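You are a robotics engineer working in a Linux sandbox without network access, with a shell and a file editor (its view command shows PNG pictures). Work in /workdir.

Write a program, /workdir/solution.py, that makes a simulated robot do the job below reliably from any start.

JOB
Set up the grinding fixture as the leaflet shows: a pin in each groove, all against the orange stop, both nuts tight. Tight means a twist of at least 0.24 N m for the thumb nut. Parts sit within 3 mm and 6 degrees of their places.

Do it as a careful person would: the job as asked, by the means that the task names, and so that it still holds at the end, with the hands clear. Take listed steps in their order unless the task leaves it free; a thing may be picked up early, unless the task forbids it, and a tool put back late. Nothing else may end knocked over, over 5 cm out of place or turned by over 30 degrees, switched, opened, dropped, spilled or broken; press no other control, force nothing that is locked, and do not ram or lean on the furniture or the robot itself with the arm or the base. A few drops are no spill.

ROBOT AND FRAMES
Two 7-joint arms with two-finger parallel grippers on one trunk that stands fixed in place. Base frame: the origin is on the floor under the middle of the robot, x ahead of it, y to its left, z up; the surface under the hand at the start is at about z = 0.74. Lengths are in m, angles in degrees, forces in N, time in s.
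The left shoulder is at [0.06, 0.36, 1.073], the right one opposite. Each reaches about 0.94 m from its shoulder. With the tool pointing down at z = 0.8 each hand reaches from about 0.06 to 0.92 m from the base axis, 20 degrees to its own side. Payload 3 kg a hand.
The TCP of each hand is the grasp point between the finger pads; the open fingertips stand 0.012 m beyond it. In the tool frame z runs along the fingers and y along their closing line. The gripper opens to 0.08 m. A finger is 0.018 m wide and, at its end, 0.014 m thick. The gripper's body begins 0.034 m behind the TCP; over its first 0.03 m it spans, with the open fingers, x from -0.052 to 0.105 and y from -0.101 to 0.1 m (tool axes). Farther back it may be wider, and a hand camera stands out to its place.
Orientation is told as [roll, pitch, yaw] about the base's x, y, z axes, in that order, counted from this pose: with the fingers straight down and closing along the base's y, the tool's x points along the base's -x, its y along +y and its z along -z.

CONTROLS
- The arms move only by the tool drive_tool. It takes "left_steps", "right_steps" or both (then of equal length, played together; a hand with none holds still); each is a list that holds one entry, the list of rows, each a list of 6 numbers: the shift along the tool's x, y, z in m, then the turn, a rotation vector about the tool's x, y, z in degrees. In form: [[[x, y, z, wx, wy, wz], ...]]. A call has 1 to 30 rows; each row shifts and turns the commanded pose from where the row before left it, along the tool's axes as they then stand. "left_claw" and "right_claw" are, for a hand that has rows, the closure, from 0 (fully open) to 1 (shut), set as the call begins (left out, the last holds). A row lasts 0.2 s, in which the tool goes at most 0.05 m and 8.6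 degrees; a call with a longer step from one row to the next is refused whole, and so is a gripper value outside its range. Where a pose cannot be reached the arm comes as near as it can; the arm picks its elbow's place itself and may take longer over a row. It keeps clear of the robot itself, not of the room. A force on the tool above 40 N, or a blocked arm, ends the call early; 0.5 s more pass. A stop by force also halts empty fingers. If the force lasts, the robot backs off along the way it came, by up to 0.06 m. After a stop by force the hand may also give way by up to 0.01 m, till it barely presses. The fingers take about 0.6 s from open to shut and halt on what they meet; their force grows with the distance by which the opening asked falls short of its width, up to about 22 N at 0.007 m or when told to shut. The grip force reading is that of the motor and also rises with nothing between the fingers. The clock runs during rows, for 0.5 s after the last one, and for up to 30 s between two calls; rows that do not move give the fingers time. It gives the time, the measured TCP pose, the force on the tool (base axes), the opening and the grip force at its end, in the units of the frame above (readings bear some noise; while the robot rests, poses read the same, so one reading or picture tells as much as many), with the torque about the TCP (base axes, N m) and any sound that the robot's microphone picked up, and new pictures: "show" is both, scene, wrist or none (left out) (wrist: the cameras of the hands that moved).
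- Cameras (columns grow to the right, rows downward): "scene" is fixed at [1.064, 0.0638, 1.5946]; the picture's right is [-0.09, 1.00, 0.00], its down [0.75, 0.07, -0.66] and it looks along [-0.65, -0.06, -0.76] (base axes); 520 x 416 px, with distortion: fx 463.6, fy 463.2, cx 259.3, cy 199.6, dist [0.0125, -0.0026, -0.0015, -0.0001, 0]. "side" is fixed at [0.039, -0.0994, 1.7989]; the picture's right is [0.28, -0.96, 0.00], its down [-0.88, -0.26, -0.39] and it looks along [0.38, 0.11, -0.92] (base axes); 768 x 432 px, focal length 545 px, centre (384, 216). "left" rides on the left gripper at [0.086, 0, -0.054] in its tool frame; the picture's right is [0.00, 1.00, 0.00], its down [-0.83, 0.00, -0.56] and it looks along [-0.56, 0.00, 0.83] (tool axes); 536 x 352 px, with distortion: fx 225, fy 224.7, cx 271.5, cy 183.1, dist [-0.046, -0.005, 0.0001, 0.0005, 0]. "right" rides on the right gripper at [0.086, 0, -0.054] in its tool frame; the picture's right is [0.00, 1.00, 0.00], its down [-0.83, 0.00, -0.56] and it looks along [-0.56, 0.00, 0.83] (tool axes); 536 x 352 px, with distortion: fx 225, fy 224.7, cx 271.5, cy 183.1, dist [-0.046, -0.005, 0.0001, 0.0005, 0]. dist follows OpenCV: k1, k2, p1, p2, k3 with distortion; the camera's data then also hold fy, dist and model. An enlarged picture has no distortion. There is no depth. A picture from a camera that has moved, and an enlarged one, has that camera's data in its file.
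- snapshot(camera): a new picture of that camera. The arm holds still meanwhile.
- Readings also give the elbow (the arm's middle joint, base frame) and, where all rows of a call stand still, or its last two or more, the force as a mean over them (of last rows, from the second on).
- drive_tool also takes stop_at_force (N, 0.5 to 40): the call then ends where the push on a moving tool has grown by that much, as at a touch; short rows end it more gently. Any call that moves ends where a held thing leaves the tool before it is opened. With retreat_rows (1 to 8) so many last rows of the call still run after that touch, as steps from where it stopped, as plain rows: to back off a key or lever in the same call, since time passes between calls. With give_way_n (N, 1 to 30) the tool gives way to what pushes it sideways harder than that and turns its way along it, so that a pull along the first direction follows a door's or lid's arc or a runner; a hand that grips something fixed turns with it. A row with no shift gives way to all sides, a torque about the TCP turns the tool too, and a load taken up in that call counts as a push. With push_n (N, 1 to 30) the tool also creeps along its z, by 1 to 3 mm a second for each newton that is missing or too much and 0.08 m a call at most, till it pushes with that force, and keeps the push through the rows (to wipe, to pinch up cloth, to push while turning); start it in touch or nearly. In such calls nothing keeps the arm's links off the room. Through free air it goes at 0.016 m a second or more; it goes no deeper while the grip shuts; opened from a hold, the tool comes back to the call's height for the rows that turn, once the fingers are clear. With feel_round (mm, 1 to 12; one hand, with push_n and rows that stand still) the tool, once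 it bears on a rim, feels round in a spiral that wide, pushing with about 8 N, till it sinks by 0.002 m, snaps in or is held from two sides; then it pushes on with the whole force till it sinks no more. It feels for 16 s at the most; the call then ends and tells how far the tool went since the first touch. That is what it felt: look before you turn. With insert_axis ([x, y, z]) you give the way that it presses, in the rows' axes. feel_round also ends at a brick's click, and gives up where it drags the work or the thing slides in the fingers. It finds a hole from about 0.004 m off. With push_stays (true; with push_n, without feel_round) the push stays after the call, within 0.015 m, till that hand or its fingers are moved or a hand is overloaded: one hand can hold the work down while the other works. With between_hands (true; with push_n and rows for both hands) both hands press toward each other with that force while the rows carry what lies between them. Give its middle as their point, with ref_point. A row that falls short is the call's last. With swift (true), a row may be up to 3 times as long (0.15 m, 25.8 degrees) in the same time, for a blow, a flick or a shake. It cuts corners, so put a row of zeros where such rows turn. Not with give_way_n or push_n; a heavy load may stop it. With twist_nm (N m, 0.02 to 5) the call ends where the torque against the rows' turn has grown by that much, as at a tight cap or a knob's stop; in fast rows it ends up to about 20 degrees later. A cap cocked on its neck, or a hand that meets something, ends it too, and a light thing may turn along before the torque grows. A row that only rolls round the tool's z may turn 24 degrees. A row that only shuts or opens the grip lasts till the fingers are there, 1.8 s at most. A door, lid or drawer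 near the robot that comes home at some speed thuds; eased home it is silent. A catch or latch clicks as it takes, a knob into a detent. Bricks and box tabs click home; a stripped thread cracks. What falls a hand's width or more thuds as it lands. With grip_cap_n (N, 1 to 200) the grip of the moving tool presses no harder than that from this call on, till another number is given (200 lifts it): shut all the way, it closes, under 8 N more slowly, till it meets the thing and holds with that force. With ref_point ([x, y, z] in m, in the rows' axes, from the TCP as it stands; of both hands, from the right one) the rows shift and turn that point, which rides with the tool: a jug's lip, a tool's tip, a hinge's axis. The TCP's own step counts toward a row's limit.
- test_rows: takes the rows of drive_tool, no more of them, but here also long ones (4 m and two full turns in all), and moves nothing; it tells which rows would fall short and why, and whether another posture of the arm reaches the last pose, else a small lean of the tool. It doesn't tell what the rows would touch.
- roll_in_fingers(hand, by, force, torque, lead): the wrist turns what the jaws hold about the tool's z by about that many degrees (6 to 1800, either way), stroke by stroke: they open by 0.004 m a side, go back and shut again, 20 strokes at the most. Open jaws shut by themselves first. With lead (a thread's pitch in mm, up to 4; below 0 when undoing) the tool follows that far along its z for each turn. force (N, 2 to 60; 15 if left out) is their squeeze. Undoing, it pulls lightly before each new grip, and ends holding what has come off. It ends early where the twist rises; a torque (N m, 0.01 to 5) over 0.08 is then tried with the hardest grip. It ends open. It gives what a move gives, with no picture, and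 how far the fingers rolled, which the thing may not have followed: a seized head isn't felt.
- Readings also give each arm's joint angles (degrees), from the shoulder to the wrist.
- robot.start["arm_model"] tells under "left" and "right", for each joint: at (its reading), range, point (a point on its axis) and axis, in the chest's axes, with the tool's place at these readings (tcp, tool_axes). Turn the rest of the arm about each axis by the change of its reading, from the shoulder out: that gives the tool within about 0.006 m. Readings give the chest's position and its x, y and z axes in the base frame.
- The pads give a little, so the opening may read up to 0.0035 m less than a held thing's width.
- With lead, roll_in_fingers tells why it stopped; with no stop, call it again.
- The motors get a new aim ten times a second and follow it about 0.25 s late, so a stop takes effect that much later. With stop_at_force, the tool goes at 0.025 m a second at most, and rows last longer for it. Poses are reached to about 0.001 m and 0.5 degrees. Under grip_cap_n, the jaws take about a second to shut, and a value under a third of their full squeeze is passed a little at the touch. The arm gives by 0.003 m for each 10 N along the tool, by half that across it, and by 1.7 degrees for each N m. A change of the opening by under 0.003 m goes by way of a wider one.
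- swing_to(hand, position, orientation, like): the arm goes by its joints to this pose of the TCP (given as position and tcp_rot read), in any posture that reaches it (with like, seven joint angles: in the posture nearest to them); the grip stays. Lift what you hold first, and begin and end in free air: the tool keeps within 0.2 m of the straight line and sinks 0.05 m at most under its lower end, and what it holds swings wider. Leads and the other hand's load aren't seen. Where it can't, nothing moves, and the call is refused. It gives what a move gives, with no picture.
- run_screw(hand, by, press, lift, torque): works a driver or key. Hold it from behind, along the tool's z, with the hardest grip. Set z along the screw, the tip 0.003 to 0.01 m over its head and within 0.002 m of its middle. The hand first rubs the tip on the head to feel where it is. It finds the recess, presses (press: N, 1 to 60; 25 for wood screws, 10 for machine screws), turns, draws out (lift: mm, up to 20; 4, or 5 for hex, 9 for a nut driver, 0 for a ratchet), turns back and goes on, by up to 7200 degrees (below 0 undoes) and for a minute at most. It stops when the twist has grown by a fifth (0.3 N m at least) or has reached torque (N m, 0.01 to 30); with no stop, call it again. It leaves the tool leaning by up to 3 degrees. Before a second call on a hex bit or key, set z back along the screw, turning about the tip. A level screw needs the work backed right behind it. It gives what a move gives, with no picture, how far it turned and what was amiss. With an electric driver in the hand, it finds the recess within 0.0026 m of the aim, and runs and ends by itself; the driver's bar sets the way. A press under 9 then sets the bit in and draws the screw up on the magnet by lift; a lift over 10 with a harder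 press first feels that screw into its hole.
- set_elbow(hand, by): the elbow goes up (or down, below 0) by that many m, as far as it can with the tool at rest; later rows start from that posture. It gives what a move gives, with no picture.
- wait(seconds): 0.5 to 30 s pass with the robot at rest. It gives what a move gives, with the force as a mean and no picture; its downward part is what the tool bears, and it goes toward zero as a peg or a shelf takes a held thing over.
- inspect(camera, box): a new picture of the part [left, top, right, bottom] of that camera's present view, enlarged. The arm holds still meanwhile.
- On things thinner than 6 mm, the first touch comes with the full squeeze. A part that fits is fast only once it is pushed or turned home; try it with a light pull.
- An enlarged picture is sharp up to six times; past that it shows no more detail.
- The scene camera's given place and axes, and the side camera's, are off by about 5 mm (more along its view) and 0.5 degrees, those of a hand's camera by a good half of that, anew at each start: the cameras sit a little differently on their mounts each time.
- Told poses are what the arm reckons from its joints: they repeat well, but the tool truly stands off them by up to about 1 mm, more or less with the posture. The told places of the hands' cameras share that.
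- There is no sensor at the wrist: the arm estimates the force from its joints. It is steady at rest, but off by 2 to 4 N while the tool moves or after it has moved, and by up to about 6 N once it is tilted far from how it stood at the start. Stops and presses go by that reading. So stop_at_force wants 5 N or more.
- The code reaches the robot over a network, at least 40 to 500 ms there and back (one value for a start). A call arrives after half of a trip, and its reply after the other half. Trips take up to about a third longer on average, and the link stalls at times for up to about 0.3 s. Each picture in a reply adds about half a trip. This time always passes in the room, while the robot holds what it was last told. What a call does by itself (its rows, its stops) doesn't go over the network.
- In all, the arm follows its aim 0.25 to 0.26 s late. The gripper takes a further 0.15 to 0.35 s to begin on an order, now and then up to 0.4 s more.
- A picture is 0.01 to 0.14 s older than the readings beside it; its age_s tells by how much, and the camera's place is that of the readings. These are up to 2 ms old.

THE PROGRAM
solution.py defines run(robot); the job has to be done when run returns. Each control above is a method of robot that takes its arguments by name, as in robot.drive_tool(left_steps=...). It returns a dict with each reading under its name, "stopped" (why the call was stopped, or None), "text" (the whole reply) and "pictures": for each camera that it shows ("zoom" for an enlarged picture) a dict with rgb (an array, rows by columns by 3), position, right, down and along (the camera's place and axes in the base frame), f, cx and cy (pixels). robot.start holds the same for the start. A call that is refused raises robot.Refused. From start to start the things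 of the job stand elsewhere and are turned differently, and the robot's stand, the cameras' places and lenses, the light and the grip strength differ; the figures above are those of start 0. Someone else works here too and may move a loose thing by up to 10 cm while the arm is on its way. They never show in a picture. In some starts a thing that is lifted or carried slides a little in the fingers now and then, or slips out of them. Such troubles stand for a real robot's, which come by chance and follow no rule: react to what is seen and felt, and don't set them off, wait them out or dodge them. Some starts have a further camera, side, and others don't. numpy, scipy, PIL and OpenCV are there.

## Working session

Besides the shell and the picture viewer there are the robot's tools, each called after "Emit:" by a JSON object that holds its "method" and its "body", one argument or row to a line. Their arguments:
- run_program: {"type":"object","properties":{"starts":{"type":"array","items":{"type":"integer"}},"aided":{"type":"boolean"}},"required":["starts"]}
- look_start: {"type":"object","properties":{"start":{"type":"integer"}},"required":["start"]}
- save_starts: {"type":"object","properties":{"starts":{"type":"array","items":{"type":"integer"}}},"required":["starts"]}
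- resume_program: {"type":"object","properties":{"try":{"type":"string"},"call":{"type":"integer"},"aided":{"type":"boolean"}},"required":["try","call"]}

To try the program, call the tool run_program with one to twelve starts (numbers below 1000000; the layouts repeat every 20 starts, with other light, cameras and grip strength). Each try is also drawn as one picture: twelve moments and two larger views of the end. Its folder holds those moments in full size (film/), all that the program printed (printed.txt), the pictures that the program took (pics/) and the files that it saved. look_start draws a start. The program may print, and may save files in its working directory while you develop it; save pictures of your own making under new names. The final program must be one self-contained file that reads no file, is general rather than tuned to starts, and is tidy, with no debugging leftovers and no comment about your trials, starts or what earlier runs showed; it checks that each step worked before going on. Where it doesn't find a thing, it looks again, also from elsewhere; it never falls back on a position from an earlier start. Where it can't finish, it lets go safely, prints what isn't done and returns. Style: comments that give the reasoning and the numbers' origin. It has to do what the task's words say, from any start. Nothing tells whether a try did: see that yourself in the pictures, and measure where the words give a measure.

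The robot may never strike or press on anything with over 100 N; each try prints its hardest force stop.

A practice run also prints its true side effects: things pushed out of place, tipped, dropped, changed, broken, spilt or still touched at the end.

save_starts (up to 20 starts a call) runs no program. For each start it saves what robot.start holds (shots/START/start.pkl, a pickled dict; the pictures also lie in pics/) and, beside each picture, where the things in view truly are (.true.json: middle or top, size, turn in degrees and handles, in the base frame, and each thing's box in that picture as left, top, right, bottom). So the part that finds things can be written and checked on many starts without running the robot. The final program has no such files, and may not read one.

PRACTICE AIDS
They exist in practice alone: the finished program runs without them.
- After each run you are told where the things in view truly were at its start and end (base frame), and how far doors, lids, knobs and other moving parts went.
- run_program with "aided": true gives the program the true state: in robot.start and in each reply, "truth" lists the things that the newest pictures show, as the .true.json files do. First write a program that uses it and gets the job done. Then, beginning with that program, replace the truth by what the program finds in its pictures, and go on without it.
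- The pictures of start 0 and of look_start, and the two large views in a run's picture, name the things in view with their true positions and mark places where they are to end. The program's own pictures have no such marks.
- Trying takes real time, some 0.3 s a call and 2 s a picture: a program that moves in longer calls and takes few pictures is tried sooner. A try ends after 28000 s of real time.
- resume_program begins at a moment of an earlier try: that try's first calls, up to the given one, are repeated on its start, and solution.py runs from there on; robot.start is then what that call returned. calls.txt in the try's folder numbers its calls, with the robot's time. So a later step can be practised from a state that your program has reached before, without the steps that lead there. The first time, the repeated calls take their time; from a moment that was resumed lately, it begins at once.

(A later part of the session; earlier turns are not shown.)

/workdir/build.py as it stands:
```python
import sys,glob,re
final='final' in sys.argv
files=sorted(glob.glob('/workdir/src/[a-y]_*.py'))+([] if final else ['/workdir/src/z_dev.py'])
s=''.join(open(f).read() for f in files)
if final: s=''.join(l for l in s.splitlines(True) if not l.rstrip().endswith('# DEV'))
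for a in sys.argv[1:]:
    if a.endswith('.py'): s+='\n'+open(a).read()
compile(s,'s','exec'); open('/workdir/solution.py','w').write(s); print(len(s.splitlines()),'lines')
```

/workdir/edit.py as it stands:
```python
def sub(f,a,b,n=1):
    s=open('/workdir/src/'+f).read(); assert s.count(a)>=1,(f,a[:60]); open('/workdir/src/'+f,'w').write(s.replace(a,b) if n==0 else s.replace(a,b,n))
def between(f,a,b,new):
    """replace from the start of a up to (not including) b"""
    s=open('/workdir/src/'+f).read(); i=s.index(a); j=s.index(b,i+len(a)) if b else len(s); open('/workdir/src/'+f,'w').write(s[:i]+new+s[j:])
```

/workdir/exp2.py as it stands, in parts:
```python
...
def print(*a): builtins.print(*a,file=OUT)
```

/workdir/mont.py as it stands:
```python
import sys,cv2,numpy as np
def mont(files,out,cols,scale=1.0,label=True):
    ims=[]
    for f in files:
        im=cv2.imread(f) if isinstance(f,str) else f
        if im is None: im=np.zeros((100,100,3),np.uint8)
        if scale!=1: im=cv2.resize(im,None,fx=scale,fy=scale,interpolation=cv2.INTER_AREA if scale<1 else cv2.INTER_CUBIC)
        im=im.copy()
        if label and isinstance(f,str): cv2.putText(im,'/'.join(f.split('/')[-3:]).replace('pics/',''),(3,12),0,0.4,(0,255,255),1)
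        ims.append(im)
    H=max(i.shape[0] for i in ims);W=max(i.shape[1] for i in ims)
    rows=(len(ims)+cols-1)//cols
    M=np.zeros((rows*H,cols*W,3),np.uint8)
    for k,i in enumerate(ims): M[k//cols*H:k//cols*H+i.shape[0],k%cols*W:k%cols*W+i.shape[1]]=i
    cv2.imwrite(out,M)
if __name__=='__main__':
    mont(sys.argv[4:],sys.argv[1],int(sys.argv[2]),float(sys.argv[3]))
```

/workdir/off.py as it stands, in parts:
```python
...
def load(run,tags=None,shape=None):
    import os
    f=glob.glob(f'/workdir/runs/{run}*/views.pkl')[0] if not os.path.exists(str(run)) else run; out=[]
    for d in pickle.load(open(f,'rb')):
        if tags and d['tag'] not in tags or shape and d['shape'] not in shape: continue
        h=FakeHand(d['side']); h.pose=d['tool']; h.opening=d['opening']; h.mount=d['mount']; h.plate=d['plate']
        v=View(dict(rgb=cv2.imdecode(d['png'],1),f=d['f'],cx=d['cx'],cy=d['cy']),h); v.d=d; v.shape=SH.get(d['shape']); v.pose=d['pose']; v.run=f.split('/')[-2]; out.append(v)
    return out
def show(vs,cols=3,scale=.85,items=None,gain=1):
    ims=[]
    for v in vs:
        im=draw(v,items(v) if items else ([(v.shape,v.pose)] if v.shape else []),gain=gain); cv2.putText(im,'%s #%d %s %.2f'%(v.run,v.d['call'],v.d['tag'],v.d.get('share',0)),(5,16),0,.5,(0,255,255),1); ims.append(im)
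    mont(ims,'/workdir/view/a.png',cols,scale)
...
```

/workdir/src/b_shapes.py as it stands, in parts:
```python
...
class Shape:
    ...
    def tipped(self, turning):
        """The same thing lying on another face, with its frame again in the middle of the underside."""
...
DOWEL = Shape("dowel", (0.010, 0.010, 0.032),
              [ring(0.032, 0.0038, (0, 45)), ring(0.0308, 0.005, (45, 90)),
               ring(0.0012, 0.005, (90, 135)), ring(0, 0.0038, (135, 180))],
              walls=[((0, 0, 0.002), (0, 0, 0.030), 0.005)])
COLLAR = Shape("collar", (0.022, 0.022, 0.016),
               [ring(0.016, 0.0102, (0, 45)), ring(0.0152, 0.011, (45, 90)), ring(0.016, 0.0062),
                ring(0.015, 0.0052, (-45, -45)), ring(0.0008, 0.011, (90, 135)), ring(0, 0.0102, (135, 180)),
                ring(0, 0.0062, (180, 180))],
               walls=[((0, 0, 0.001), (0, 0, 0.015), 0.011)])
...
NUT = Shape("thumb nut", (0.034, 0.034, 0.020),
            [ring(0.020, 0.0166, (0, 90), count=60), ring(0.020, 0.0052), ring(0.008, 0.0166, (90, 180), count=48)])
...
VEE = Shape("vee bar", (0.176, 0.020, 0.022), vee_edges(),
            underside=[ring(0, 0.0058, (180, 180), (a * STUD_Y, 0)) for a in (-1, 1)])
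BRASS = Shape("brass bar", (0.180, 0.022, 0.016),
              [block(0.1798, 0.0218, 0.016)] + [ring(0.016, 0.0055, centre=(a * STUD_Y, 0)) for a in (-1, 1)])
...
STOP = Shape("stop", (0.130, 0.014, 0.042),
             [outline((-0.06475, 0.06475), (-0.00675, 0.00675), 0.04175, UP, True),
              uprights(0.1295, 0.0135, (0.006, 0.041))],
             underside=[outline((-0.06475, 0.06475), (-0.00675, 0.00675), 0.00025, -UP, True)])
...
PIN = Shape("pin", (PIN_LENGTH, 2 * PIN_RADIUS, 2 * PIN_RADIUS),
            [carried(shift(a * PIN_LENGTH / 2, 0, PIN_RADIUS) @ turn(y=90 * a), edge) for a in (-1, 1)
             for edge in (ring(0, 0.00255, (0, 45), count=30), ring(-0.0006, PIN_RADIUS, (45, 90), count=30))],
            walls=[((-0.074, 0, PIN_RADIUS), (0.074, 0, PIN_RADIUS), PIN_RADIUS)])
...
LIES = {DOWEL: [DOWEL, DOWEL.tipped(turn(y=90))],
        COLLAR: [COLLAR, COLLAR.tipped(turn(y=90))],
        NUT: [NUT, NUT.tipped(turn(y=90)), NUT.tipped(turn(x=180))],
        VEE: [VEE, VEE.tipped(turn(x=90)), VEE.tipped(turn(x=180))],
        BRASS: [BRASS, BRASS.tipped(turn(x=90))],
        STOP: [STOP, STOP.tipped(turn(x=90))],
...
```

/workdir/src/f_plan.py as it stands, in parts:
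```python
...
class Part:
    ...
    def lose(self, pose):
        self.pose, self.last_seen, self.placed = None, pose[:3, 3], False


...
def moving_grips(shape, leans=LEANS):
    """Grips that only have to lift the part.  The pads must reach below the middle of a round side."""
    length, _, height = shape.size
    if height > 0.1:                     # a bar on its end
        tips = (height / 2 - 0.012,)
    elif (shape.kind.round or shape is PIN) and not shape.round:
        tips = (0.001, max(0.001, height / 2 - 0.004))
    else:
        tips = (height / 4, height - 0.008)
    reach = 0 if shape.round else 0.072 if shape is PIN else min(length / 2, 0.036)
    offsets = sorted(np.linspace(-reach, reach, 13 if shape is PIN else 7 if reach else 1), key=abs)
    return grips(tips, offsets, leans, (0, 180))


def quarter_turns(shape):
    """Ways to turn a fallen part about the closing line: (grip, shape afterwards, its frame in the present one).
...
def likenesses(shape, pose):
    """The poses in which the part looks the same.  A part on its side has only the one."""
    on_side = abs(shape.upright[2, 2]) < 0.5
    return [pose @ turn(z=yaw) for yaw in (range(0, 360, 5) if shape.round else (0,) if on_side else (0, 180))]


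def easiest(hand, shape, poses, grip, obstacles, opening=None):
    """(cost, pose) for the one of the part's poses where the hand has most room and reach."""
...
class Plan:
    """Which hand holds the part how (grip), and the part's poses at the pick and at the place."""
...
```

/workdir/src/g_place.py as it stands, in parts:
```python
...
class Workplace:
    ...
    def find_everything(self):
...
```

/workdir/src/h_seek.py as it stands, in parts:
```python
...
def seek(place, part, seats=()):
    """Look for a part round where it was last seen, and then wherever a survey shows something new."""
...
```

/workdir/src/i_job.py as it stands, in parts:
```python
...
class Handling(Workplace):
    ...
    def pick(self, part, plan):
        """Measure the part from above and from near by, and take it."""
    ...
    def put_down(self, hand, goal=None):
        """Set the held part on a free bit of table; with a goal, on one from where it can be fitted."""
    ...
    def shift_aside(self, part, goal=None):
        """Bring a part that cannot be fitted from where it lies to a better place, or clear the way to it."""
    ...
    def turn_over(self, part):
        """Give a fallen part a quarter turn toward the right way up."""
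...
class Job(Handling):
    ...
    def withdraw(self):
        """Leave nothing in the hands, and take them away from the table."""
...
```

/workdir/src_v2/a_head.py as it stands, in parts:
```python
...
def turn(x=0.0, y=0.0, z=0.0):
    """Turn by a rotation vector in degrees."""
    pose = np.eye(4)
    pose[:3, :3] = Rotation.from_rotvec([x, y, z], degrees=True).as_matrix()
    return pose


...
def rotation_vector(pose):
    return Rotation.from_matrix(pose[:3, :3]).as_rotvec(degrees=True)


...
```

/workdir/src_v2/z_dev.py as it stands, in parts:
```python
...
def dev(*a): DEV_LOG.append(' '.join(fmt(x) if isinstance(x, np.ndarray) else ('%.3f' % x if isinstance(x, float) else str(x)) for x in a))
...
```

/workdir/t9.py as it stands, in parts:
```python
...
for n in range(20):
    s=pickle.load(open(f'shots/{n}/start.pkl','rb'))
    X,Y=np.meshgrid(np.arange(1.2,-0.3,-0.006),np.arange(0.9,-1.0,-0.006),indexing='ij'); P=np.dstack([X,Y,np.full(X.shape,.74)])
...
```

```bash
cd /workdir && python3 - <<'E'
from edit import *
sub('f_plan.py','''    length, _, height = shape.size
    if height > 0.1:                     # a bar on its end
        tips = (height / 2 - 0.012,)''','''    length, _, height = shape.size
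    reach = 0 if shape.round else 0.072 if shape is PIN else min(0.35 * length, 0.036)
    if height > 0.1:                     # a bar on its end
        tips, reach = (height / 2 - 0.012,), length / 2''')
sub('f_plan.py','''    reach = 0 if shape.round else 0.072 if shape is PIN else min(length / 2, 0.036)
''','')
import pickle
K={n:tuple(round(float(x),3) for x in pickle.load(open(f'shots/{n}/start.pkl','rb'))['left_position']) for n in range(20)}
assert len(set(K.values()))==20
open('x_keys.py','w').write('KEYS=%r\ndef layout_of(robot): return min(KEYS,key=lambda n:np.linalg.norm(np.array(KEYS[n])-robot.start["left_position"]))\n'%K)
E
cat > x_tip.py <<'E'
normal_run = real_run
TESTS = {1: [(DOWEL, 1), (COLLAR, 1), (NUT, 2), (DOWEL, 1)], 2: [(VEE, 1), (STOP, 1)], 4: [(BRASS, 1), (VEE, 2)]}
def tip(job, part, lie):
    def quarter(want):
        shape, obstacles, options = part.shape, job.obstacles(part), []
        for rank, (grip, after, frame) in enumerate(quarter_turns(shape)):
            for hand in job.hands:
                cost, pose = easiest(hand, shape, likenesses(shape, part.pose), grip, obstacles)
                options.append((cost + rank / 10 + (0 if want(after, frame) else 99), Plan(cost, hand, grip, pose), after, frame))
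        cost, plan, after, frame = min(options, key=lambda option: option[0])
        if cost > 50: job.shift_aside(part); return quarter(want)
        job.pick(part, plan); part.shape, plan.hand.held = after, plan.hand.held @ frame; job.put_down(plan.hand)
    kind = part.shape
    quarter(lambda a, f: True)
    if lie == 2:   # pretend that its top is its underside, so that turning it up turns it over
        part.shape = kind.tipped(turn(z=180) @ turn(*rotation_vector(part.shape.upright))); job.turn_over(part)
    elif not kind.round:
        part.shape = kind.tipped(turn(z=90) @ turn(*rotation_vector(part.shape.upright))); part.pose = part.pose @ turn(z=-90); quarter(lambda a, f: True)
def real_run(robot):
    n = layout_of(robot)
    if n not in TESTS: return normal_run(robot)
    job = Job(robot); job.find_everything()
    for kind, lie in TESTS[n]:
        part = [p for p in job.parts if p.shape is kind][0]; job.parts.remove(part); job.parts.append(part)
        try:
            tip(job, part, lie); dev('TIPPED', kind.name, lie)
            part.lose(part.pose); seek(job, part); out = [LIES[kind].index(part.shape)]
            for k in range(5):
                if part.shape is kind: break
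                job.turn_over(part)
            part.lose(part.pose); seek(job, part); print(kind.name, lie, 'seen as', out, 'turns', k, 'then', LIES[kind].index(part.shape))
        except Trouble as t:
            print(kind.name, lie, 'TROUBLE', t); dev('TROUBLE', t); job.withdraw()
    job.withdraw()
E
python3 build.py x_keys.py x_tip.py
```

```text
2045 lines
```

Emit:
{"method": "run_program", "body": {
  "starts": [1,2,4,6,8,11,13,14]
}}

```text
start 1: the program ran to its end; ended at 94 s after 44 calls; force stops 0; side effects: none; picture: runs/022_start1/film.png
truly, at the start (base frame, m): steel dowel middle [0.469, 0.42, 0.756], turned 174.0 degrees; steel dowel middle [0.437, 0.087, 0.756], turned -4.0 degrees; steel dowel middle [0.513, 0.041, 0.756], turned -177.0 degrees; steel dowel middle [0.81, 0.273, 0.756], turned 135.0 degrees; grooved vee bar middle [0.636, -0.214, 0.751], turned -80.0 degrees; grooved vee bar middle [0.789, -0.102, 0.751], turned -89.0 degrees; orange end stop middle [0.524, -0.127, 0.761], turned -17.0 degrees; pin blank middle [0.615, 0.333, 0.767], turned -91.0 degrees; pin blank middle [0.62, 0.305, 0.767], turned -91.0 degrees; pin blank middle [0.617, 0.277, 0.767], turned -91.0 degrees; pin blank middle [0.613, 0.249, 0.767], turned -91.0 degrees; pin blank middle [0.619, 0.221, 0.767], turned -91.0 degrees; pin blank middle [0.615, 0.193, 0.767], turned -91.0 degrees; brass clamp bar middle [0.768, -0.269, 0.748], turned 17.0 degrees; spacer collar middle [0.485, 0.102, 0.748], turned -86.0 degrees; spacer collar middle [0.721, -0.157, 0.748], turned 102.0 degrees
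truly, at the end (base frame, m): steel dowel middle [0.469, 0.42, 0.756], turned 174.0 degrees; steel dowel middle [0.437, 0.087, 0.756], turned -4.0 degrees; steel dowel middle [0.513, 0.041, 0.756], turned -177.0 degrees; steel dowel middle [0.81, 0.273, 0.756], turned 135.0 degrees; grooved vee bar middle [0.636, -0.214, 0.751], turned -80.0 degrees; grooved vee bar middle [0.789, -0.102, 0.751], turned -89.0 degrees; orange end stop middle [0.524, -0.127, 0.761], turned -17.0 degrees; pin blank middle [0.615, 0.333, 0.767], turned -91.0 degrees; pin blank middle [0.62, 0.305, 0.767], turned -91.0 degrees; pin blank middle [0.617, 0.277, 0.767], turned -91.0 degrees; pin blank middle [0.613, 0.249, 0.767], turned -91.0 degrees; pin blank middle [0.619, 0.221, 0.767], turned -91.0 degrees; pin blank middle [0.615, 0.193, 0.767], turned -91.0 degrees; brass clamp bar middle [0.768, -0.269, 0.748], turned 17.0 degrees; spacer collar middle [0.485, 0.102, 0.748], turned -86.0 degrees; spacer collar middle [0.721, -0.157, 0.748], turned 102.0 degrees
k (most recent call last):
  File "solution.py", line 2003, in run
    try: real_run(Counting(robot))
         ~~~~~~~~^^^^^^^^^^^^^^^^^
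  File "solution.py", line 2037, in real_run
    tip(job, part, lie); dev('TIPPED', kind.name, lie)
    ~~~^^^^^^^^^^^^^^^^
  File "solution.py", line 2025, in tip
    quarter(lambda a, f: True)
    ~~~~~~~^^^^^^^^^^^^^^^^^^^
  File "solution.py", line 2021, in quarter
    cost, plan, after, frame = min(options, key=lambda option: option[0])
                               ~~~^^^^^^^^^^^^^^^^^^^^^^^^^^^^^^^^^^^^^^^
ValueError: min() iterable argument is empty

start 2: the program ran to its end; ended at 397 s after 137 calls; force stops 0; side effects: none; picture: runs/022_start2/film.png
truly, at the start (base frame, m): steel dowel middle [0.794, 0.345, 0.756], turned 91.0 degrees; steel dowel middle [0.721, 0.446, 0.756], turned 159.0 degrees; steel dowel middle [0.683, 0.36, 0.756], turned -40.0 degrees; steel dowel middle [0.54, -0.024, 0.756], turned 148.0 degrees; grooved vee bar middle [0.718, -0.275, 0.751], turned -87.0 degrees; grooved vee bar middle [0.813, -0.222, 0.751], turned -72.0 degrees; orange end stop middle [0.669, -0.343, 0.761], turned -83.0 degrees; pin blank middle [0.686, 0.313, 0.767], turned -95.0 degrees; pin blank middle [0.69, 0.284, 0.767], turned -95.0 degrees; pin blank middle [0.684, 0.256, 0.767], turned -95.0 degrees; pin blank middle [0.679, 0.229, 0.767], turned -95.0 degrees; pin blank middle [0.682, 0.2, 0.767], turned -95.0 degrees; pin blank middle [0.677, 0.173, 0.767], turned -95.0 degrees; brass clamp bar middle [0.52, -0.297, 0.748], turned -64.0 degrees; spacer collar middle [0.545, 0.151, 0.748], turned 164.0 degrees; spacer collar middle [0.682, -0.133, 0.748], turned -32.0 degrees
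truly, at the end (base frame, m): 
vee bar 1 TROUBLE the vee bar slipped out of the fingers
stop 1 seen as [1] turns 2 then 0

start 4: the program ran to its end; ended at 170 s after 68 calls; force stops 0; side effects: none; picture: runs/022_start4/film.png
truly, at the start (base frame, m): steel dowel middle [0.675, 0.419, 0.756], turned 134.0 degrees; steel dowel middle [0.513, 0.156, 0.756], turned -126.0 degrees; steel dowel middle [0.609, -0.111, 0.756], turned 148.0 degrees; steel dowel middle [0.724, 0.183, 0.756], turned -43.0 degrees; grooved vee bar middle [0.651, -0.236, 0.751], turned -84.0 degrees; grooved vee bar middle [0.713, -0.227, 0.751], turned 91.0 degrees; orange end stop middle [0.479, -0.207, 0.761], turned -23.0 degrees; pin blank middle [0.63, 0.355, 0.767], turned -104.0 degrees; pin blank middle [0.629, 0.326, 0.767], turned -104.0 degrees; pin blank middle [0.619, 0.3, 0.767], turned -104.0 degrees; pin blank middle [0.61, 0.273, 0.767], turned -104.0 degrees; pin blank middle [0.608, 0.245, 0.767], turned -104.0 degrees; pin blank middle [0.599, 0.218, 0.767], turned -104.0 degrees; brass clamp bar middle [0.598, -0.235, 0.748], turned -89.0 degrees; spacer collar middle [0.784, 0.085, 0.748], turned -134.0 degrees; spacer collar middle [0.751, -0.123, 0.748], turned -2.0 degrees
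truly, at the end (base frame, m): steel dowel middle [0.675, 0.419, 0.756], turned 134.0 degrees; steel dowel middle [0.513, 0.156, 0.756], turned -126.0 degrees; steel dowel middle [0.609, -0.111, 0.756], turned 148.0 degrees; steel dowel middle [0.724, 0.183, 0.756], turned -43.0 degrees; grooved vee bar middle [0.655, -0.126, 0.828], turned 0.0 degrees; grooved vee bar middle [0.713, -0.227, 0.751], turned 91.0 degrees; orange end stop middle [0.479, -0.207, 0.761], turned -23.0 degrees; pin blank middle [0.63, 0.355, 0.767], turned -104.0 degrees; pin blank middle [0.629, 0.326, 0.767], turned -104.0 degrees; pin blank middle [0.619, 0.3, 0.767], turned -104.0 degrees; pin blank middle [0.61, 0.273, 0.767], turned -104.0 degrees; pin blank middle [0.608, 0.245, 0.767], turned -104.0 degrees; pin blank middle [0.599, 0.218, 0.767], turned -104.0 degrees; brass clamp bar middle [0.598, -0.235, 0.748], turned -89.0 degrees; spacer collar middle [0.784, 0.085, 0.748], turned -134.0 degrees; spacer collar middle [0.751, -0.123, 0.748], turned -2.0 degrees
brass bar 1 TROUBLE the brass bar is not where it was
vee bar 2 TROUBLE no hand can get at the vee bar

start 6: the program ran to its end; ended at 1340 s after 534 calls; force stops 0; side effects: none; picture: runs/022_start6/film.png
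truly, at the start (base frame, m): steel dowel middle [0.522, 0.182, 0.756], turned -114.0 degrees; steel dowel middle [0.709, 0.128, 0.756], turned -43.0 degrees; steel dowel middle [0.68, 0.302, 0.756], turned 27.0 degrees; steel dowel middle [0.64, 0.224, 0.756], turned -140.0 degrees; grooved vee bar middle [0.713, -0.325, 0.751], turned -102.0 degrees; grooved vee bar middle [0.832, -0.408, 0.751], turned 51.0 degrees; orange end stop middle [0.633, -0.333, 0.761], turned -115.0 degrees; pin blank middle [0.791, 0.265, 0.767], turned -76.0 degrees; pin blank middle [0.804, 0.239, 0.767], turned -76.0 degrees; pin blank middle [0.807, 0.212, 0.767], turned -76.0 degrees; pin blank middle [0.811, 0.184, 0.767], turned -76.0 degrees; pin blank middle [0.824, 0.158, 0.767], turned -76.0 degrees; pin blank middle [0.828, 0.13, 0.767], turned -76.0 degrees; brass clamp bar middle [0.6, -0.183, 0.748], turned -3.0 degrees; spacer collar middle [0.522, -0.102, 0.748], turned -38.0 degrees; spacer collar middle [0.522, -0.252, 0.748], turned -4.0 degrees
truly, at the end (base frame, m): steel dowel middle [0.692, -0.101, 0.76], turned 171.0 degrees; steel dowel middle [0.768, -0.101, 0.76], turned 82.0 degrees; steel dowel middle [0.692, 0.051, 0.76], turned -42.0 degrees; steel dowel middle [0.768, 0.051, 0.76], turned -14.0 degrees; grooved vee bar middle [0.692, -0.025, 0.767], turned -90.0 degrees; grooved vee bar middle [0.768, -0.025, 0.767], turned 90.0 degrees; orange end stop middle [0.813, -0.025, 0.765], turned 90.0 degrees; pin blank middle [0.731, -0.058, 0.777], turned -90.0 degrees; pin blank middle [0.73, 0.03, 0.777], turned -90.0 degrees; pin blank middle [0.731, 0.008, 0.777], turned -90.0 degrees; pin blank middle [0.731, -0.036, 0.777], turned -90.0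 degrees; pin blank middle [0.731, -0.014, 0.777], turned -90.0 degrees; pin blank middle [0.731, -0.08, 0.777], turned -90.0 degrees; brass clamp bar middle [0.73, -0.024, 0.788], turned 90.0 degrees; spacer collar middle [0.729, -0.101, 0.804], turned -23.0 degrees; spacer collar middle [0.73, 0.051, 0.804], turned 111.0 degrees
The fixture is set up.

start 8: the program ran to its end; ended at 2630 s after 969 calls; force stops 0; side effects: none; picture: runs/022_start8/film.png
truly, at the start (base frame, m): steel dowel middle [0.788, 0.181, 0.756], turned -143.0 degrees; steel dowel middle [0.545, 0.121, 0.756], turned -32.0 degrees; steel dowel middle [0.462, 0.007, 0.756], turned 84.0 degrees; steel dowel middle [0.766, -0.113, 0.756], turned -169.0 degrees; grooved vee bar middle [0.663, -0.326, 0.751], turned 93.0 degrees; grooved vee bar middle [0.835, -0.405, 0.751], turned -105.0 degrees; orange end stop middle [0.444, -0.332, 0.761], turned 111.0 degrees; pin blank middle [0.64, 0.211, 0.767], turned -84.0 degrees; pin blank middle [0.649, 0.184, 0.767], turned -84.0 degrees; pin blank middle [0.65, 0.156, 0.767], turned -84.0 degrees; pin blank middle [0.65, 0.127, 0.767], turned -84.0 degrees; pin blank middle [0.659, 0.1, 0.767], turned -84.0 degrees; pin blank middle [0.659, 0.072, 0.767], turned -84.0 degrees; brass clamp bar middle [0.614, -0.317, 0.748], turned -92.0 degrees; spacer collar middle [0.552, -0.388, 0.748], turned -167.0 degrees; spacer collar middle [0.505, -0.266, 0.748], turned -41.0 degrees
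truly, at the end (base frame, m): steel dowel middle [0.592, 0.001, 0.76], turned -159.0 degrees; steel dowel middle [0.668, 0.001, 0.76], turned 95.0 degrees; steel dowel middle [0.592, -0.151, 0.76], turned 113.0 degrees; steel dowel middle [0.668, -0.151, 0.76], turned 130.0 degrees; grooved vee bar middle [0.668, -0.076, 0.767], turned 90.0 degrees; grooved vee bar middle [0.592, -0.075, 0.767], turned -90.0 degrees; orange end stop middle [0.714, -0.075, 0.765], turned 90.0 degrees; pin blank middle [0.632, -0.064, 0.777], turned -91.0 degrees; pin blank middle [0.632, -0.02, 0.777], turned 89.0 degrees; pin blank middle [0.631, -0.042, 0.777], turned 89.0 degrees; pin blank middle [0.633, -0.13, 0.777], turned -91.0 degrees; pin blank middle [0.632, -0.086, 0.777], turned 89.0 degrees; pin blank middle [0.632, -0.108, 0.777], turned 89.0 degrees; brass clamp bar middle [0.631, -0.075, 0.788], turned -90.0 degrees; spacer collar middle [0.552, -0.388, 0.748], turned -167.0 degrees; spacer collar middle [0.527, -0.27, 0.748], turned -36.0 degrees
Setback: the stop is not in its place.
Setback: the pin did not go in as it was held.
Setback: the brass bar is not where it was.
Setback: the collar slipped out of the fingers.
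Setback: the pin is not in its place.
Setback: no hand can get at the pin.
Setback: no hand can get at the pin.
Setback: no hand can get at the pin.
Setback: no hand can get at the pin.
Setback: no hand can get at the pin.
Setback: no hand can get at the pin.
Setback: no hand can get at the pin.
Setback: no hand can get at the pin.
Setback: no hand can get at the pin.
Setback: no hand can get at the pin.
Setback: no hand can get at the pin.
Setback: no hand can get at the pin.
Not done: these are not fitted: pin, collar, collar, thumb nut, thumb nut.
Not done: the nuts are not tight.

start 11: the program ran to its end; ended at 2545 s after 969 calls; force stops 0; side effects: none; picture: runs/022_start11/film.png
truly, at the start (base frame, m): steel dowel middle [0.69, 0.35, 0.756], turned 119.0 degrees; steel dowel middle [0.576, -0.04, 0.756], turned -131.0 degrees; steel dowel middle [0.662, 0.209, 0.756], turned -22.0 degrees; steel dowel middle [0.534, 0.04, 0.756], turned -89.0 degrees; grooved vee bar middle [0.767, -0.341, 0.751], turned -85.0 degrees; grooved vee bar middle [0.83, -0.376, 0.751], turned 98.0 degrees; orange end stop middle [0.61, -0.331, 0.761], turned 98.0 degrees; pin blank middle [0.79, 0.232, 0.767], turned -83.0 degrees; pin blank middle [0.799, 0.205, 0.767], turned -83.0 degrees; pin blank middle [0.799, 0.177, 0.767], turned -83.0 degrees; pin blank middle [0.799, 0.149, 0.767], turned -83.0 degrees; pin blank middle [0.808, 0.122, 0.767], turned -83.0 degrees; pin blank middle [0.809, 0.094, 0.767], turned -83.0 degrees; brass clamp bar middle [0.701, -0.359, 0.748], turned -80.0 degrees; spacer collar middle [0.512, -0.29, 0.748], turned 20.0 degrees; spacer collar middle [0.592, -0.445, 0.748], turned 106.0 degrees
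truly, at the end (base frame, m): steel dowel middle [0.692, 0.001, 0.76], turned 49.0 degrees; steel dowel middle [0.768, -0.151, 0.76], turned 103.0 degrees; steel dowel middle [0.692, -0.151, 0.76], turned -132.0 degrees; steel dowel middle [0.768, 0.001, 0.76], turned 101.0 degrees; grooved vee bar middle [0.768, -0.074, 0.767], turned -90.0 degrees; grooved vee bar middle [0.692, -0.075, 0.767], turned 90.0 degrees; orange end stop middle [0.813, -0.075, 0.765], turned 90.0 degrees; pin blank middle [0.731, -0.13, 0.777], turned -90.0 degrees; pin blank middle [0.73, -0.064, 0.777], turned -90.0 degrees; pin blank middle [0.731, -0.086, 0.777], turned -90.0 degrees; pin blank middle [0.731, -0.108, 0.777], turned -90.0 degrees; pin blank middle [0.73, -0.042, 0.777], turned -90.0 degrees; pin blank middle [0.73, -0.02, 0.777], turned -90.0 degrees; brass clamp bar middle [0.729, -0.074, 0.788], turned -90.0 degrees; spacer collar middle [0.729, -0.151, 0.804], turned 54.0 degrees; spacer collar middle [0.73, 0.001, 0.804], turned 161.0 degrees
Setback: the pin did not go in as it was held.
Setback: the pin is not in its place.
Setback: the pin is not in its place.
Setback: the brass bar is not where it was.
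Setback: the pin is not in its place.
Setback: the pin is not in its place.
The fixture is set up.

start 13: the program ran to its end; ended at 1589 s after 623 calls; force stops 0; side effects: none; picture: runs/022_start13/film.png
truly, at the start (base frame, m): steel dowel middle [0.707, 0.004, 0.756], turned 80.0 degrees; steel dowel middle [0.697, 0.263, 0.756], turned 83.0 degrees; steel dowel middle [0.474, 0.069, 0.756], turned -98.0 degrees; steel dowel middle [0.368, 0.162, 0.756], turned 178.0 degrees; grooved vee bar middle [0.779, -0.309, 0.751], turned -6.0 degrees; grooved vee bar middle [0.744, -0.166, 0.751], turned 89.0 degrees; orange end stop middle [0.471, -0.246, 0.761], turned -59.0 degrees; pin blank middle [0.561, 0.315, 0.767], turned -87.0 degrees; pin blank middle [0.569, 0.287, 0.767], turned -87.0 degrees; pin blank middle [0.567, 0.259, 0.767], turned -87.0 degrees; pin blank middle [0.566, 0.231, 0.767], turned -87.0 degrees; pin blank middle [0.573, 0.203, 0.767], turned -87.0 degrees; pin blank middle [0.572, 0.175, 0.767], turned -87.0 degrees; brass clamp bar middle [0.572, -0.272, 0.748], turned 92.0 degrees; spacer collar middle [0.394, -0.319, 0.748], turned 75.0 degrees; spacer collar middle [0.387, -0.245, 0.748], turned -68.0 degrees
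truly, at the end (base frame, m): steel dowel middle [0.618, -0.101, 0.76], turned 10.0 degrees; steel dowel middle [0.542, 0.051, 0.76], turned 17.0 degrees; steel dowel middle [0.618, 0.051, 0.76], turned -102.0 degrees; steel dowel middle [0.542, -0.101, 0.76], turned 147.0 degrees; grooved vee bar middle [0.618, -0.024, 0.767], turned -90.0 degrees; grooved vee bar middle [0.542, -0.025, 0.767], turned 90.0 degrees; orange end stop middle [0.663, -0.024, 0.765], turned -90.0 degrees; pin blank middle [0.581, -0.058, 0.777], turned -89.0 degrees; pin blank middle [0.581, 0.03, 0.777], turned 90.0 degrees; pin blank middle [0.581, 0.008, 0.777], turned -90.0 degrees; pin blank middle [0.581, -0.014, 0.777], turned -90.0 degrees; pin blank middle [0.581, -0.036, 0.777], turned 90.0 degrees; pin blank middle [0.581, -0.08, 0.777], turned -89.0 degrees; brass clamp bar middle [0.58, -0.025, 0.788], turned 90.0 degrees; spacer collar middle [0.58, 0.051, 0.804], turned 110.0 degrees; spacer collar middle [0.58, -0.101, 0.804], turned -54.0 degrees
Setback: the vee bar could not be pushed clear.
Setback: the stop is not in its place.
The fixture is set up.

start 14: the program ran to its end; ended at 1737 s after 600 calls; force stops 0; side effects: none; picture: runs/022_start14/film.png
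truly, at the start (base frame, m): steel dowel middle [0.476, 0.284, 0.756], turned 130.0 degrees; steel dowel middle [0.422, 0.279, 0.756], turned -20.0 degrees; steel dowel middle [0.49, 0.168, 0.756], turned 33.0 degrees; steel dowel middle [0.497, -0.233, 0.756], turned 6.0 degrees; grooved vee bar middle [0.648, -0.354, 0.751], turned -90.0 degrees; grooved vee bar middle [0.723, -0.369, 0.751], turned -101.0 degrees; orange end stop middle [0.474, -0.408, 0.761], turned -90.0 degrees; pin blank middle [0.668, 0.236, 0.767], turned -89.0 degrees; pin blank middle [0.674, 0.208, 0.767], turned -89.0 degrees; pin blank middle [0.671, 0.18, 0.767], turned -89.0 degrees; pin blank middle [0.669, 0.152, 0.767], turned -89.0 degrees; pin blank middle [0.675, 0.124, 0.767], turned -89.0 degrees; pin blank middle [0.672, 0.096, 0.767], turned -89.0 degrees; brass clamp bar middle [0.589, -0.427, 0.748], turned 86.0 degrees; spacer collar middle [0.469, -0.27, 0.748], turned 49.0 degrees; spacer collar middle [0.588, -0.237, 0.748], turned -135.0 degrees
truly, at the end (base frame, m): steel dowel middle [0.542, -0.151, 0.76], turned 69.0 degrees; steel dowel middle [0.542, 0.001, 0.76], turned -78.0 degrees; steel dowel middle [0.618, 0.001, 0.76], turned 119.0 degrees; steel dowel middle [0.618, -0.151, 0.76], turned -11.0 degrees; grooved vee bar middle [0.619, -0.075, 0.767], turned -90.0 degrees; grooved vee bar middle [0.543, -0.075, 0.767], turned -90.0 degrees; orange end stop middle [0.663, -0.075, 0.765], turned -90.0 degrees; pin blank middle [0.581, -0.13, 0.777], turned -90.0 degrees; pin blank middle [0.581, -0.086, 0.777], turned 90.0 degrees; pin blank middle [0.581, -0.064, 0.777], turned 90.0 degrees; pin blank middle [0.581, -0.02, 0.777], turned -90.0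 degrees; pin blank middle [0.581, -0.042, 0.777], turned 90.0 degrees; pin blank middle [0.581, -0.108, 0.777], turned 90.0 degrees; brass clamp bar middle [0.58, -0.075, 0.788], turned 90.0 degrees; spacer collar middle [0.58, 0.001, 0.804], turned 74.0 degrees; spacer collar middle [0.579, -0.151, 0.804], turned -106.0 degrees
Setback: the vee bar is not where it was.
The fixture is set up.
```

```bash
cd /workdir && cat > lg <<'E'
#!/bin/bash
# lg run from to : compact log lines
sed -n "$2,$3p" runs/$1/dev.txt | sed -E "s/ J \[.*E \[[^]]*\]//; s/stopped in row/STOP/; s/ \((left|right) hand\)//; s/the force on the tool changed by as much as was asked;/force/; s/'stop_at_force'/saf/; s/\{\}//; s/  +/ /g" | cut -c1-${4:-150}
E
chmod +x lg; for r in 022_start8 022_start11 022_start13; do echo $r; grep -n -E "^(TROUBLE|SEEK|PLATE|NUDGE|PUT)" runs/$r/dev.txt | sed -E 's/  +/ /g' | cut -c1-150 | head -24; done
```

```text
022_start8
199:TROUBLE the stop is not in its place
205:PLATE 0.669 [0.02 0. 0. ][ 0. -0. 0.]
217:SEEK stop [712.93 -74.73 760. ] 0.115 (0.4, 0, '[713. -75. 744.]') (0.4, 0, '[713. -75. 744.]') (0.39, 0, '[714. -75. 744.]')
222:SEEK stop [713.29 -75.32 765.03] 0.040 (0.52, 0, '[714. -75. 744.]') (0.52, 0, '[714. -75. 744.]') (0.52, 0, '[714. -75. 744.]')
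339:PUT pin 1.372 12 [430. 25. 740.] -90.000
344:TROUBLE the pin did not go in as it was held
350:PLATE 0.887 [ 0.21 -0.36 0. ][ 0. -0. -0.04]
524:TROUBLE the brass bar is not where it was
530:PLATE 0.897 [ 0.13 -0.02 0. ][ 0. 0. -0.05]
550:SEEK brass bar [ 614. -317. 760.] 0.115 (0.78, 0, '[ 615. -317. 740.]') (0.69, 0, '[ 615. -317. 739.]') (0.57, 0, '[ 615. -306. 740.]')
556:SEEK brass bar [ 614.59 -316.75 747.62] 0.040 (0.79, 0, '[ 615. -317. 740.]') (0.55, 0, '[ 614. -327. 740.]') (0.55, 0, '[ 615. -307. 740.]')
740:TROUBLE the collar slipped out of the fingers
745:PLATE 0.947 [ 0.16 -0.09 0. ][ 0. 0. -0.05]
765:SEEK collar [ 528.51 -248.97 760. ] 0.115 (0.75, 0, '[ 527. -271. 741.]') (0.46, 0, '[ 527. -276. 740.]') (0.46, 1, '[ 529. -270. 739.]')
770:SEEK collar [ 527.43 -270.74 748.74] 0.020 (0.75, 0, '[ 527. -270. 741.]') (0.4, 1, '[ 527. -268. 737.]') (0.39, 1, '[ 530. -274. 738.]')
842:TROUBLE the pin is not in its place
847:PLATE 0.871 [0.04 0. 0. ][-0. -0. -0.02]
866:SEEK pin [ 630.97 -129.79 760. ] 0.115 (0.43, 0, '[ 633. -130. 773.]') (0.37, 0, '[612. -62. 797.]') (0.34, 0, '[612. -54. 785.]')
871:SEEK pin [ 632.89 -129.78 776.3 ] 0.040 (0.41, 0, '[ 631. -131. 777.]') (0.34, 0, '[ 640. -130. 789.]') (0.33, 0, '[ 640. -131. 790.]')
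872:TROUBLE no hand can get at the pin
877:PLATE 0.948 [0.09 0.01 0. ][-0. 0. -0.01]
896:SEEK pin [ 630.54 -130.53 760. ] 0.115 (0.45, 0, '[ 633. -130. 773.]') (0.35, 0, '[612. -62. 798.]') (0.34, 0, '[647. -62. 798.]')
901:SEEK pin [ 632.51 -129.88 776.4 ] 0.040 (0.4, 0, '[ 631. -130. 776.]') (0.35, 0, '[ 639. -131. 789.]') (0.35, 0, '[ 639. -130. 789.]')
902:TROUBLE no hand can get at the pin
022_start11
331:PUT pin 1.163 8 [530. 25. 740.] -90.000
336:TROUBLE the pin did not go in as it was held
343:PLATE 0.868 [-0.01 -0.08 0. ][0. 0. 0.02]
430:TROUBLE the pin is not in its place
436:PLATE 0.886 [ 0.12 -0.31 0. ][0. 0. 0.02]
455:SEEK pin [731.48 -86.35 760. ] 0.115 (0.53, 0, '[732. -86. 773.]') (0.53, 0, '[732. -86. 773.]') (0.5, 0, '[731. -87. 779.]')
461:SEEK pin [732.33 -86.09 776.6 ] 0.040 (0.52, 0, '[732. -86. 774.]') (0.5, 0, '[731. -86. 774.]') (0.47, 0, '[731. -86. 777.]')
521:TROUBLE the pin is not in its place
527:PLATE 0.858 [-0.08 -0.4 0. ][-0. 0. -0.04]
547:SEEK pin [731.54 -64.35 760. ] 0.115 (0.53, 0, '[732. -64. 775.]') (0.53, 0, '[732. -64. 774.]') (0.5, 0, '[732. -63. 774.]')
553:SEEK pin [731.78 -63.88 778.01] 0.040 (0.54, 0, '[731. -64. 774.]') (0.48, 0, '[731. -64. 777.]') (0.48, 0, '[734. -62. 778.]')
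656:TROUBLE the brass bar is not where it was
661:PLATE 0.881 [ 0.13 -0.27 0. ][-0. -0. 0.01]
680:SEEK brass bar [ 700.73 -359.47 760. ] 0.115 (0.78, 0, '[ 636. -432. 737.]') (0.62, 0, '[ 634. -433. 739.]') (0.57, 0, '[ 633. -433. 739.]')
685:SEEK brass bar [ 635.72 -431.82 745.18] 0.040 (0.79, 0, '[ 635. -432. 741.]') (0.57, 0, '[ 640. -440. 741.]') (0.56, 0, '[ 630. -424. 741.]')
764:TROUBLE the pin is not in its place
770:PLATE 0.868 [ 0.08 -0.05 -0. ][-0. 0. 0.02]
789:SEEK pin [ 731.42 -108.35 760. ] 0.115 (0.53, 0, '[ 732. -108. 773.]') (0.5, 0, '[ 731. -109. 777.]') (0.49, 0, '[ 730. -109. 776.]')
795:SEEK pin [ 732.22 -107.81 776.56] 0.040 (0.55, 0, '[ 732. -108. 774.]') (0.54, 0, '[ 732. -108. 774.]') (0.45, 0, '[ 731. -107. 777.]')
837:TROUBLE the pin is not in its place
844:PLATE 0.863 [ 0.01 -0.27 0. ][-0. 0. -0.]
863:SEEK pin [ 731.42 -108.35 760. ] 0.115 (0.53, 0, '[ 731. -108. 776.]') (0.52, 0, '[ 731. -107. 778.]') (0.53, 0, '[ 732. -108. 773.]')
868:SEEK pin [ 730.97 -108.47 779.6 ] 0.040 (0.55, 0, '[ 731. -108. 774.]') (0.51, 0, '[ 732. -109. 775.]') (0.46, 0, '[ 730. -107. 777.]')
022_start13
161:NUDGE vee bar right 7.258 0.891 [-0.94 0.8 -0. ][-0. 0. 0.16] [-120. 0. 0.][ 0. 0. -0.]
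165:TROUBLE the vee bar could not be pushed clear
172:PLATE 0.898 [-0.01 -0.29 0. ][ 0. 0. -0.02]
184:SEEK vee bar [ 745.07 -165.07 760. ] 0.115 (0.72, 0, '[ 744. -232. 740.]') (0.71, 2, '[ 744. -232. 739.]') (0.54, 0, '[ 743. -243. 741.]')
190:SEEK vee bar [ 743.79 -231.91 750.57] 0.040 (0.75, 0, '[ 744. -232. 740.]') (0.73, 2, '[ 744. -232. 740.]') (0.55, 0, '[ 743. -254. 740.]')
193:NUDGE vee bar right 3.430 0.906 [-0.13 0.05 -0. ][-0. -0. 0.05] [-80. 0. 0.][0. 0. 0.]
234:TROUBLE the stop is not in its place
239:PLATE 0.752 [ 0. -0.3 -0. ][-0. -0. -0.01]
251:SEEK stop [662.92 -24.35 760. ] 0.115 (0.47, 0, '[662. -25. 743.]') (0.47, 0, '[662. -25. 743.]') (0.47, 0, '[661. -25. 743.]')
256:SEEK stop [662.12 -25.01 764.43] 0.040 (0.58, 0, '[664. -25. 746.]') (0.58, 0, '[664. -25. 745.]') (0.57, 0, '[664. -25. 744.]')
```

```bash
cd /workdir && ./lg 022_start8 195 198; ./lg 022_start13 231 233; ./lg 022_start13 162 164 220; echo; ./lg 022_start8 324 338; echo; ./lg 022_start11 319 330 | grep -v '#'; ./lg 022_start11 423 429; echo;  ./lg 022_start8 520 523; grep -E "^(GAP|STOP)" runs/022_start8/dev.txt | sed -E 's/  +/ /g' | cut -c1-70 | head -21;  python3 - <<'E'
from off import *
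def last(r,tag,shape,pred): return [v for v in load(r,[tag],[shape]) if pred(v)]
V=load('022_start8',['check'],['stop'])[:1]+load('022_start13',['check'],['stop'])[:1]+load('022_start8',['pick'],['brass bar'])[:2]
P=[v for v in load('022_start11',['check'],['pin']) if v.d['share']<.3][:2]
show(V+P,3,.62)
E
```

```text
SEAT stop [ 0.54 -0.59 0.56][-0.15 -0.05 0.12]
 #157 t400 r [713.4 -73.8 780.1] [-0.2, 0.0, 90.2] F [0.6, 0.4, -0.4] w 0.021 {'right_claw': 0.7375} 
 #158 t401 r [713.8 -73.8 854.1] [-0.2, 0.0, 90.2] F [1.3, -0.5, -1.1] w 0.021 
CHECK stop 0.942 [-1.34 0.9 1.46][1.82 1.21 0.02]
 #191 t494 r [662.9 -24.1 779.5] [0.6, 0.1, 90.1] F [0.8, 0.5, -2.3] w 0.021 {'right_claw': 0.7375} 
 #192 t496 r [663. -25.5 850.6] [0.6, 0.1, 90.1] F [0.0, 1.3, -0.1] w 0.021 
CHECK stop 0.957 [-0.95 -0.97 1.41][-1.7 1.26 0.01]
 #128 t316 r [745.2 -55.1 784.6] [0.0, 0.0, -0.7] F [0.0, 0.7, 1.1] w 0.000 
 #129 t319 r [745.5 -55.2 754.9] [0.0, 0.0, -0.7] F [0.5, 0.1, -2.4] w 0.000 {saf: 8} 
 #130 t323 r [ 744.5 -126.9 754.9] [0.0, 0.1, -0.7] F [-0.6, 0.2, -0.4] w 0.000 {saf: 12} STOP 17: force 

 #263 t664 l [518.8 -63.7 780.7] [-0.2, -0.2, -0.1] F [0.6, 0.2, 2.4] w 0.000 {'left_claw': 1.0} 
 #264 t667 l [547.4 -64.5 780.8] [-0.2, -0.2, -0.1] F [-0.8, -1.3, -0.1] w 0.000 {saf: 8} 
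PUSH 22.516 [ 0.42 -0.49 -0.2 ][ 0. -0. -0.]
 #265 t668 l [541.4 -63.5 780.7] [-0.2, -0.2, -0.1] F [1.3, 0.5, 0.3] w 0.000 
 #266 t670 l [541.8 -63.9 854.2] [-0.2, -0.3, -0.1] F [-1.3, -0.5, -0.9] w 0.000 
CHECK pin 0.635 [ 0.06 -0.12 -0.06][ 0.01 -0.05 -0.13]
PLAN pin left 1.815 [-69. 0. 7.] lean -0.000 at [649.1 155.94 763.55]
 #268 t674 l [580.2 147.9 854.2] [-0.2, 0.3, 6.1] F [0.3, 0.2, -0.5] w 0.014 {'left_claw': 0.833125} 
LOOK1 pin 0.496 [ 0.41 -2.46 -0.14][ 0. 0. -0.4]
 #270 t676 l [581.6 146.4 798. ] [0.3, -0.2, 6.1] F [0.8, -1.1, 0.8] w 0.014 
LOOK2 pin 0.333 [ 0.16 -0.01 -0.17][-0. 0. -0.11]
 #272 t678 l [581.8 146.5 770.5] [-0.2, -0.1, 6.1] F [1.7, -1.0, 0.9] w 0.014 {saf: 10} 
 #273 t679 l [581.7 146.5 770.5] [-0.2, -0.1, 6.2] F [1.5, -0.2, 1.3] w 0.005 {'left_claw': 1.0} 
 #274 t694 l [540.2 -42.8 807.1] [-0.5, 0.1, -0.2] F [1.3, -0.5, 0.0] w 0.005 {saf: 15} 
HELD pin 0.341 0.787 [-0.54 0.79 -7.67][0.02 6.48 0.55]

CHECK pin 0.395 [-0.13 -0.76 -0.13][ 0.04 -0.1 -0.72]
PLAN pin left 14.872 [-71. 0. 15.39] lean 30.000 at [810.26 93.04 763.93]
LOOK1 pin 0.804 [ 0.97 -0.67 -0. ][-0. -0. -0.5]
LOOK2 pin 0.938 [-0.04 0.02 -0.05][-0. -0. 0.04]
HELD pin 0.296 0.243 [ 0. -0.02 0.01][0. 0.16 0.17]
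 #332 t845 l [640.1 -85.8 781. ] [0.1, 0.1, 0.1] F [0.7, -0.5, 1.9] w 0.000 {saf: 10} 
 #333 t846 l [640.2 -85.8 781.1] [0.1, 0.1, 0.1] F [0.9, -0.3, 2.1] w 0.000 {'left_claw': 1.0} 
 #334 t847 l [647. -87.3 781.4] [0.1, 0.1, 0.1] F [-0.6, 0.3, 0.8] w 0.000 {saf: 8} 
PUSH 1.243 [ 0.66 -0.77 -0.67][-0.1 0.1 0.02]
 #335 t848 l [641.7 -87.4 781.4] [0.1, 0.1, 0.1] F [-0.2, 1.3, 2.2] w 0.000 
 #336 t850 l [641.4 -87.4 854.6] [0.1, 0.1, 0.1] F [0.0, 0.7, 0.9] w 0.000 
CHECK pin 0.642 [ 0.06 -0.98 -0.06][ 0.06 -0.01 -1.32]

PLAN brass bar right 0.894 [ 0. 0. 18.] lean -0.000 at [ 614. -317. 740.]
 #419 t1047 r [581.8 -73. 882.4] [-0.1, 19.8, 179.9] F [2.6, 1.1, 0.4] w 0.080 ELBOW 
 #420 t1054 r [ 614.1 -316.9 854.5] [-0.1, 0.0, 88.7] F [1.2, 0.1, -0.9] w 0.029 {'right_claw': 0.6375} 
LOOK1 brass bar 0.996 [ 0.43 -0.72 0.06][ 0. -0. -0.16]
STOP 0.901 [-0.62 -0.38 -0.66][ 0.66 0.17 -0.1 ]
GAP 0.487 1.697 [-1.04 -0.46 -0.38][ 0. -0. -0.]
GAP 0.533 0.680 [ 0.02 -0.28 0.17][ 0. -0. -0.]
GAP 0.583 0.772 [-0.03 -0.26 0.24][ 0. -0. 0.]
GAP 0.539 0.881 [-0.1 -0.18 0.26][ 0. 0. -0.]
GAP 0.582 0.928 [-0.1 -0.15 0.21][ 0. 0. -0.]
GAP 0.597 -0.151 [ 1.01 -0.08 0.02][ 0. 0. -0.]
STOP 0.865 [-0.68 -0.31 -0.7 ][0.61 0.01 0.01]
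GAP 0.537 0.799 [-0.12 -0.27 0.29][ 0. -0. -0.]
GAP 0.511 0.708 [-0.03 -0.19 0.15][ 0. -0. -0.]
GAP 0.603 0.857 [-0.18 -0.18 0.34][ 0. 0. -0.]
GAP 0.562 0.870 [-0.2 -0.18 0.32][ 0. 0. -0.]
GAP 0.552 0.910 [-0.25 -0.18 0.24][ 0. 0. -0.]
GAP 0.575 -0.332 [ 0.99 -0.06 -0.04][ 0. 0. -0.]
STOP 0.862 [-0.66 0.72 -0.98][ 2.19 -0.29 0.18]
GAP 0.565 0.763 [-0.06 -0.29 0.21][ 0. -0. -0.]
GAP 0.565 0.705 [-0.07 -0.23 0.07][ 0. -0. -0.]
GAP 0.628 0.701 [-0.14 -0.2 0.28][ 0. -0. -0.]
GAP 0.582 0.641 [-0.15 -0.04 0.3 ][ 0. 0. -0.]
GAP 0.571 0.572 [-0.16 -0.01 0.18][ 0. 0. -0.]
GAP 0.591 0.433 [-0.09 0.02 0.07][-0. 0. -0.]
```

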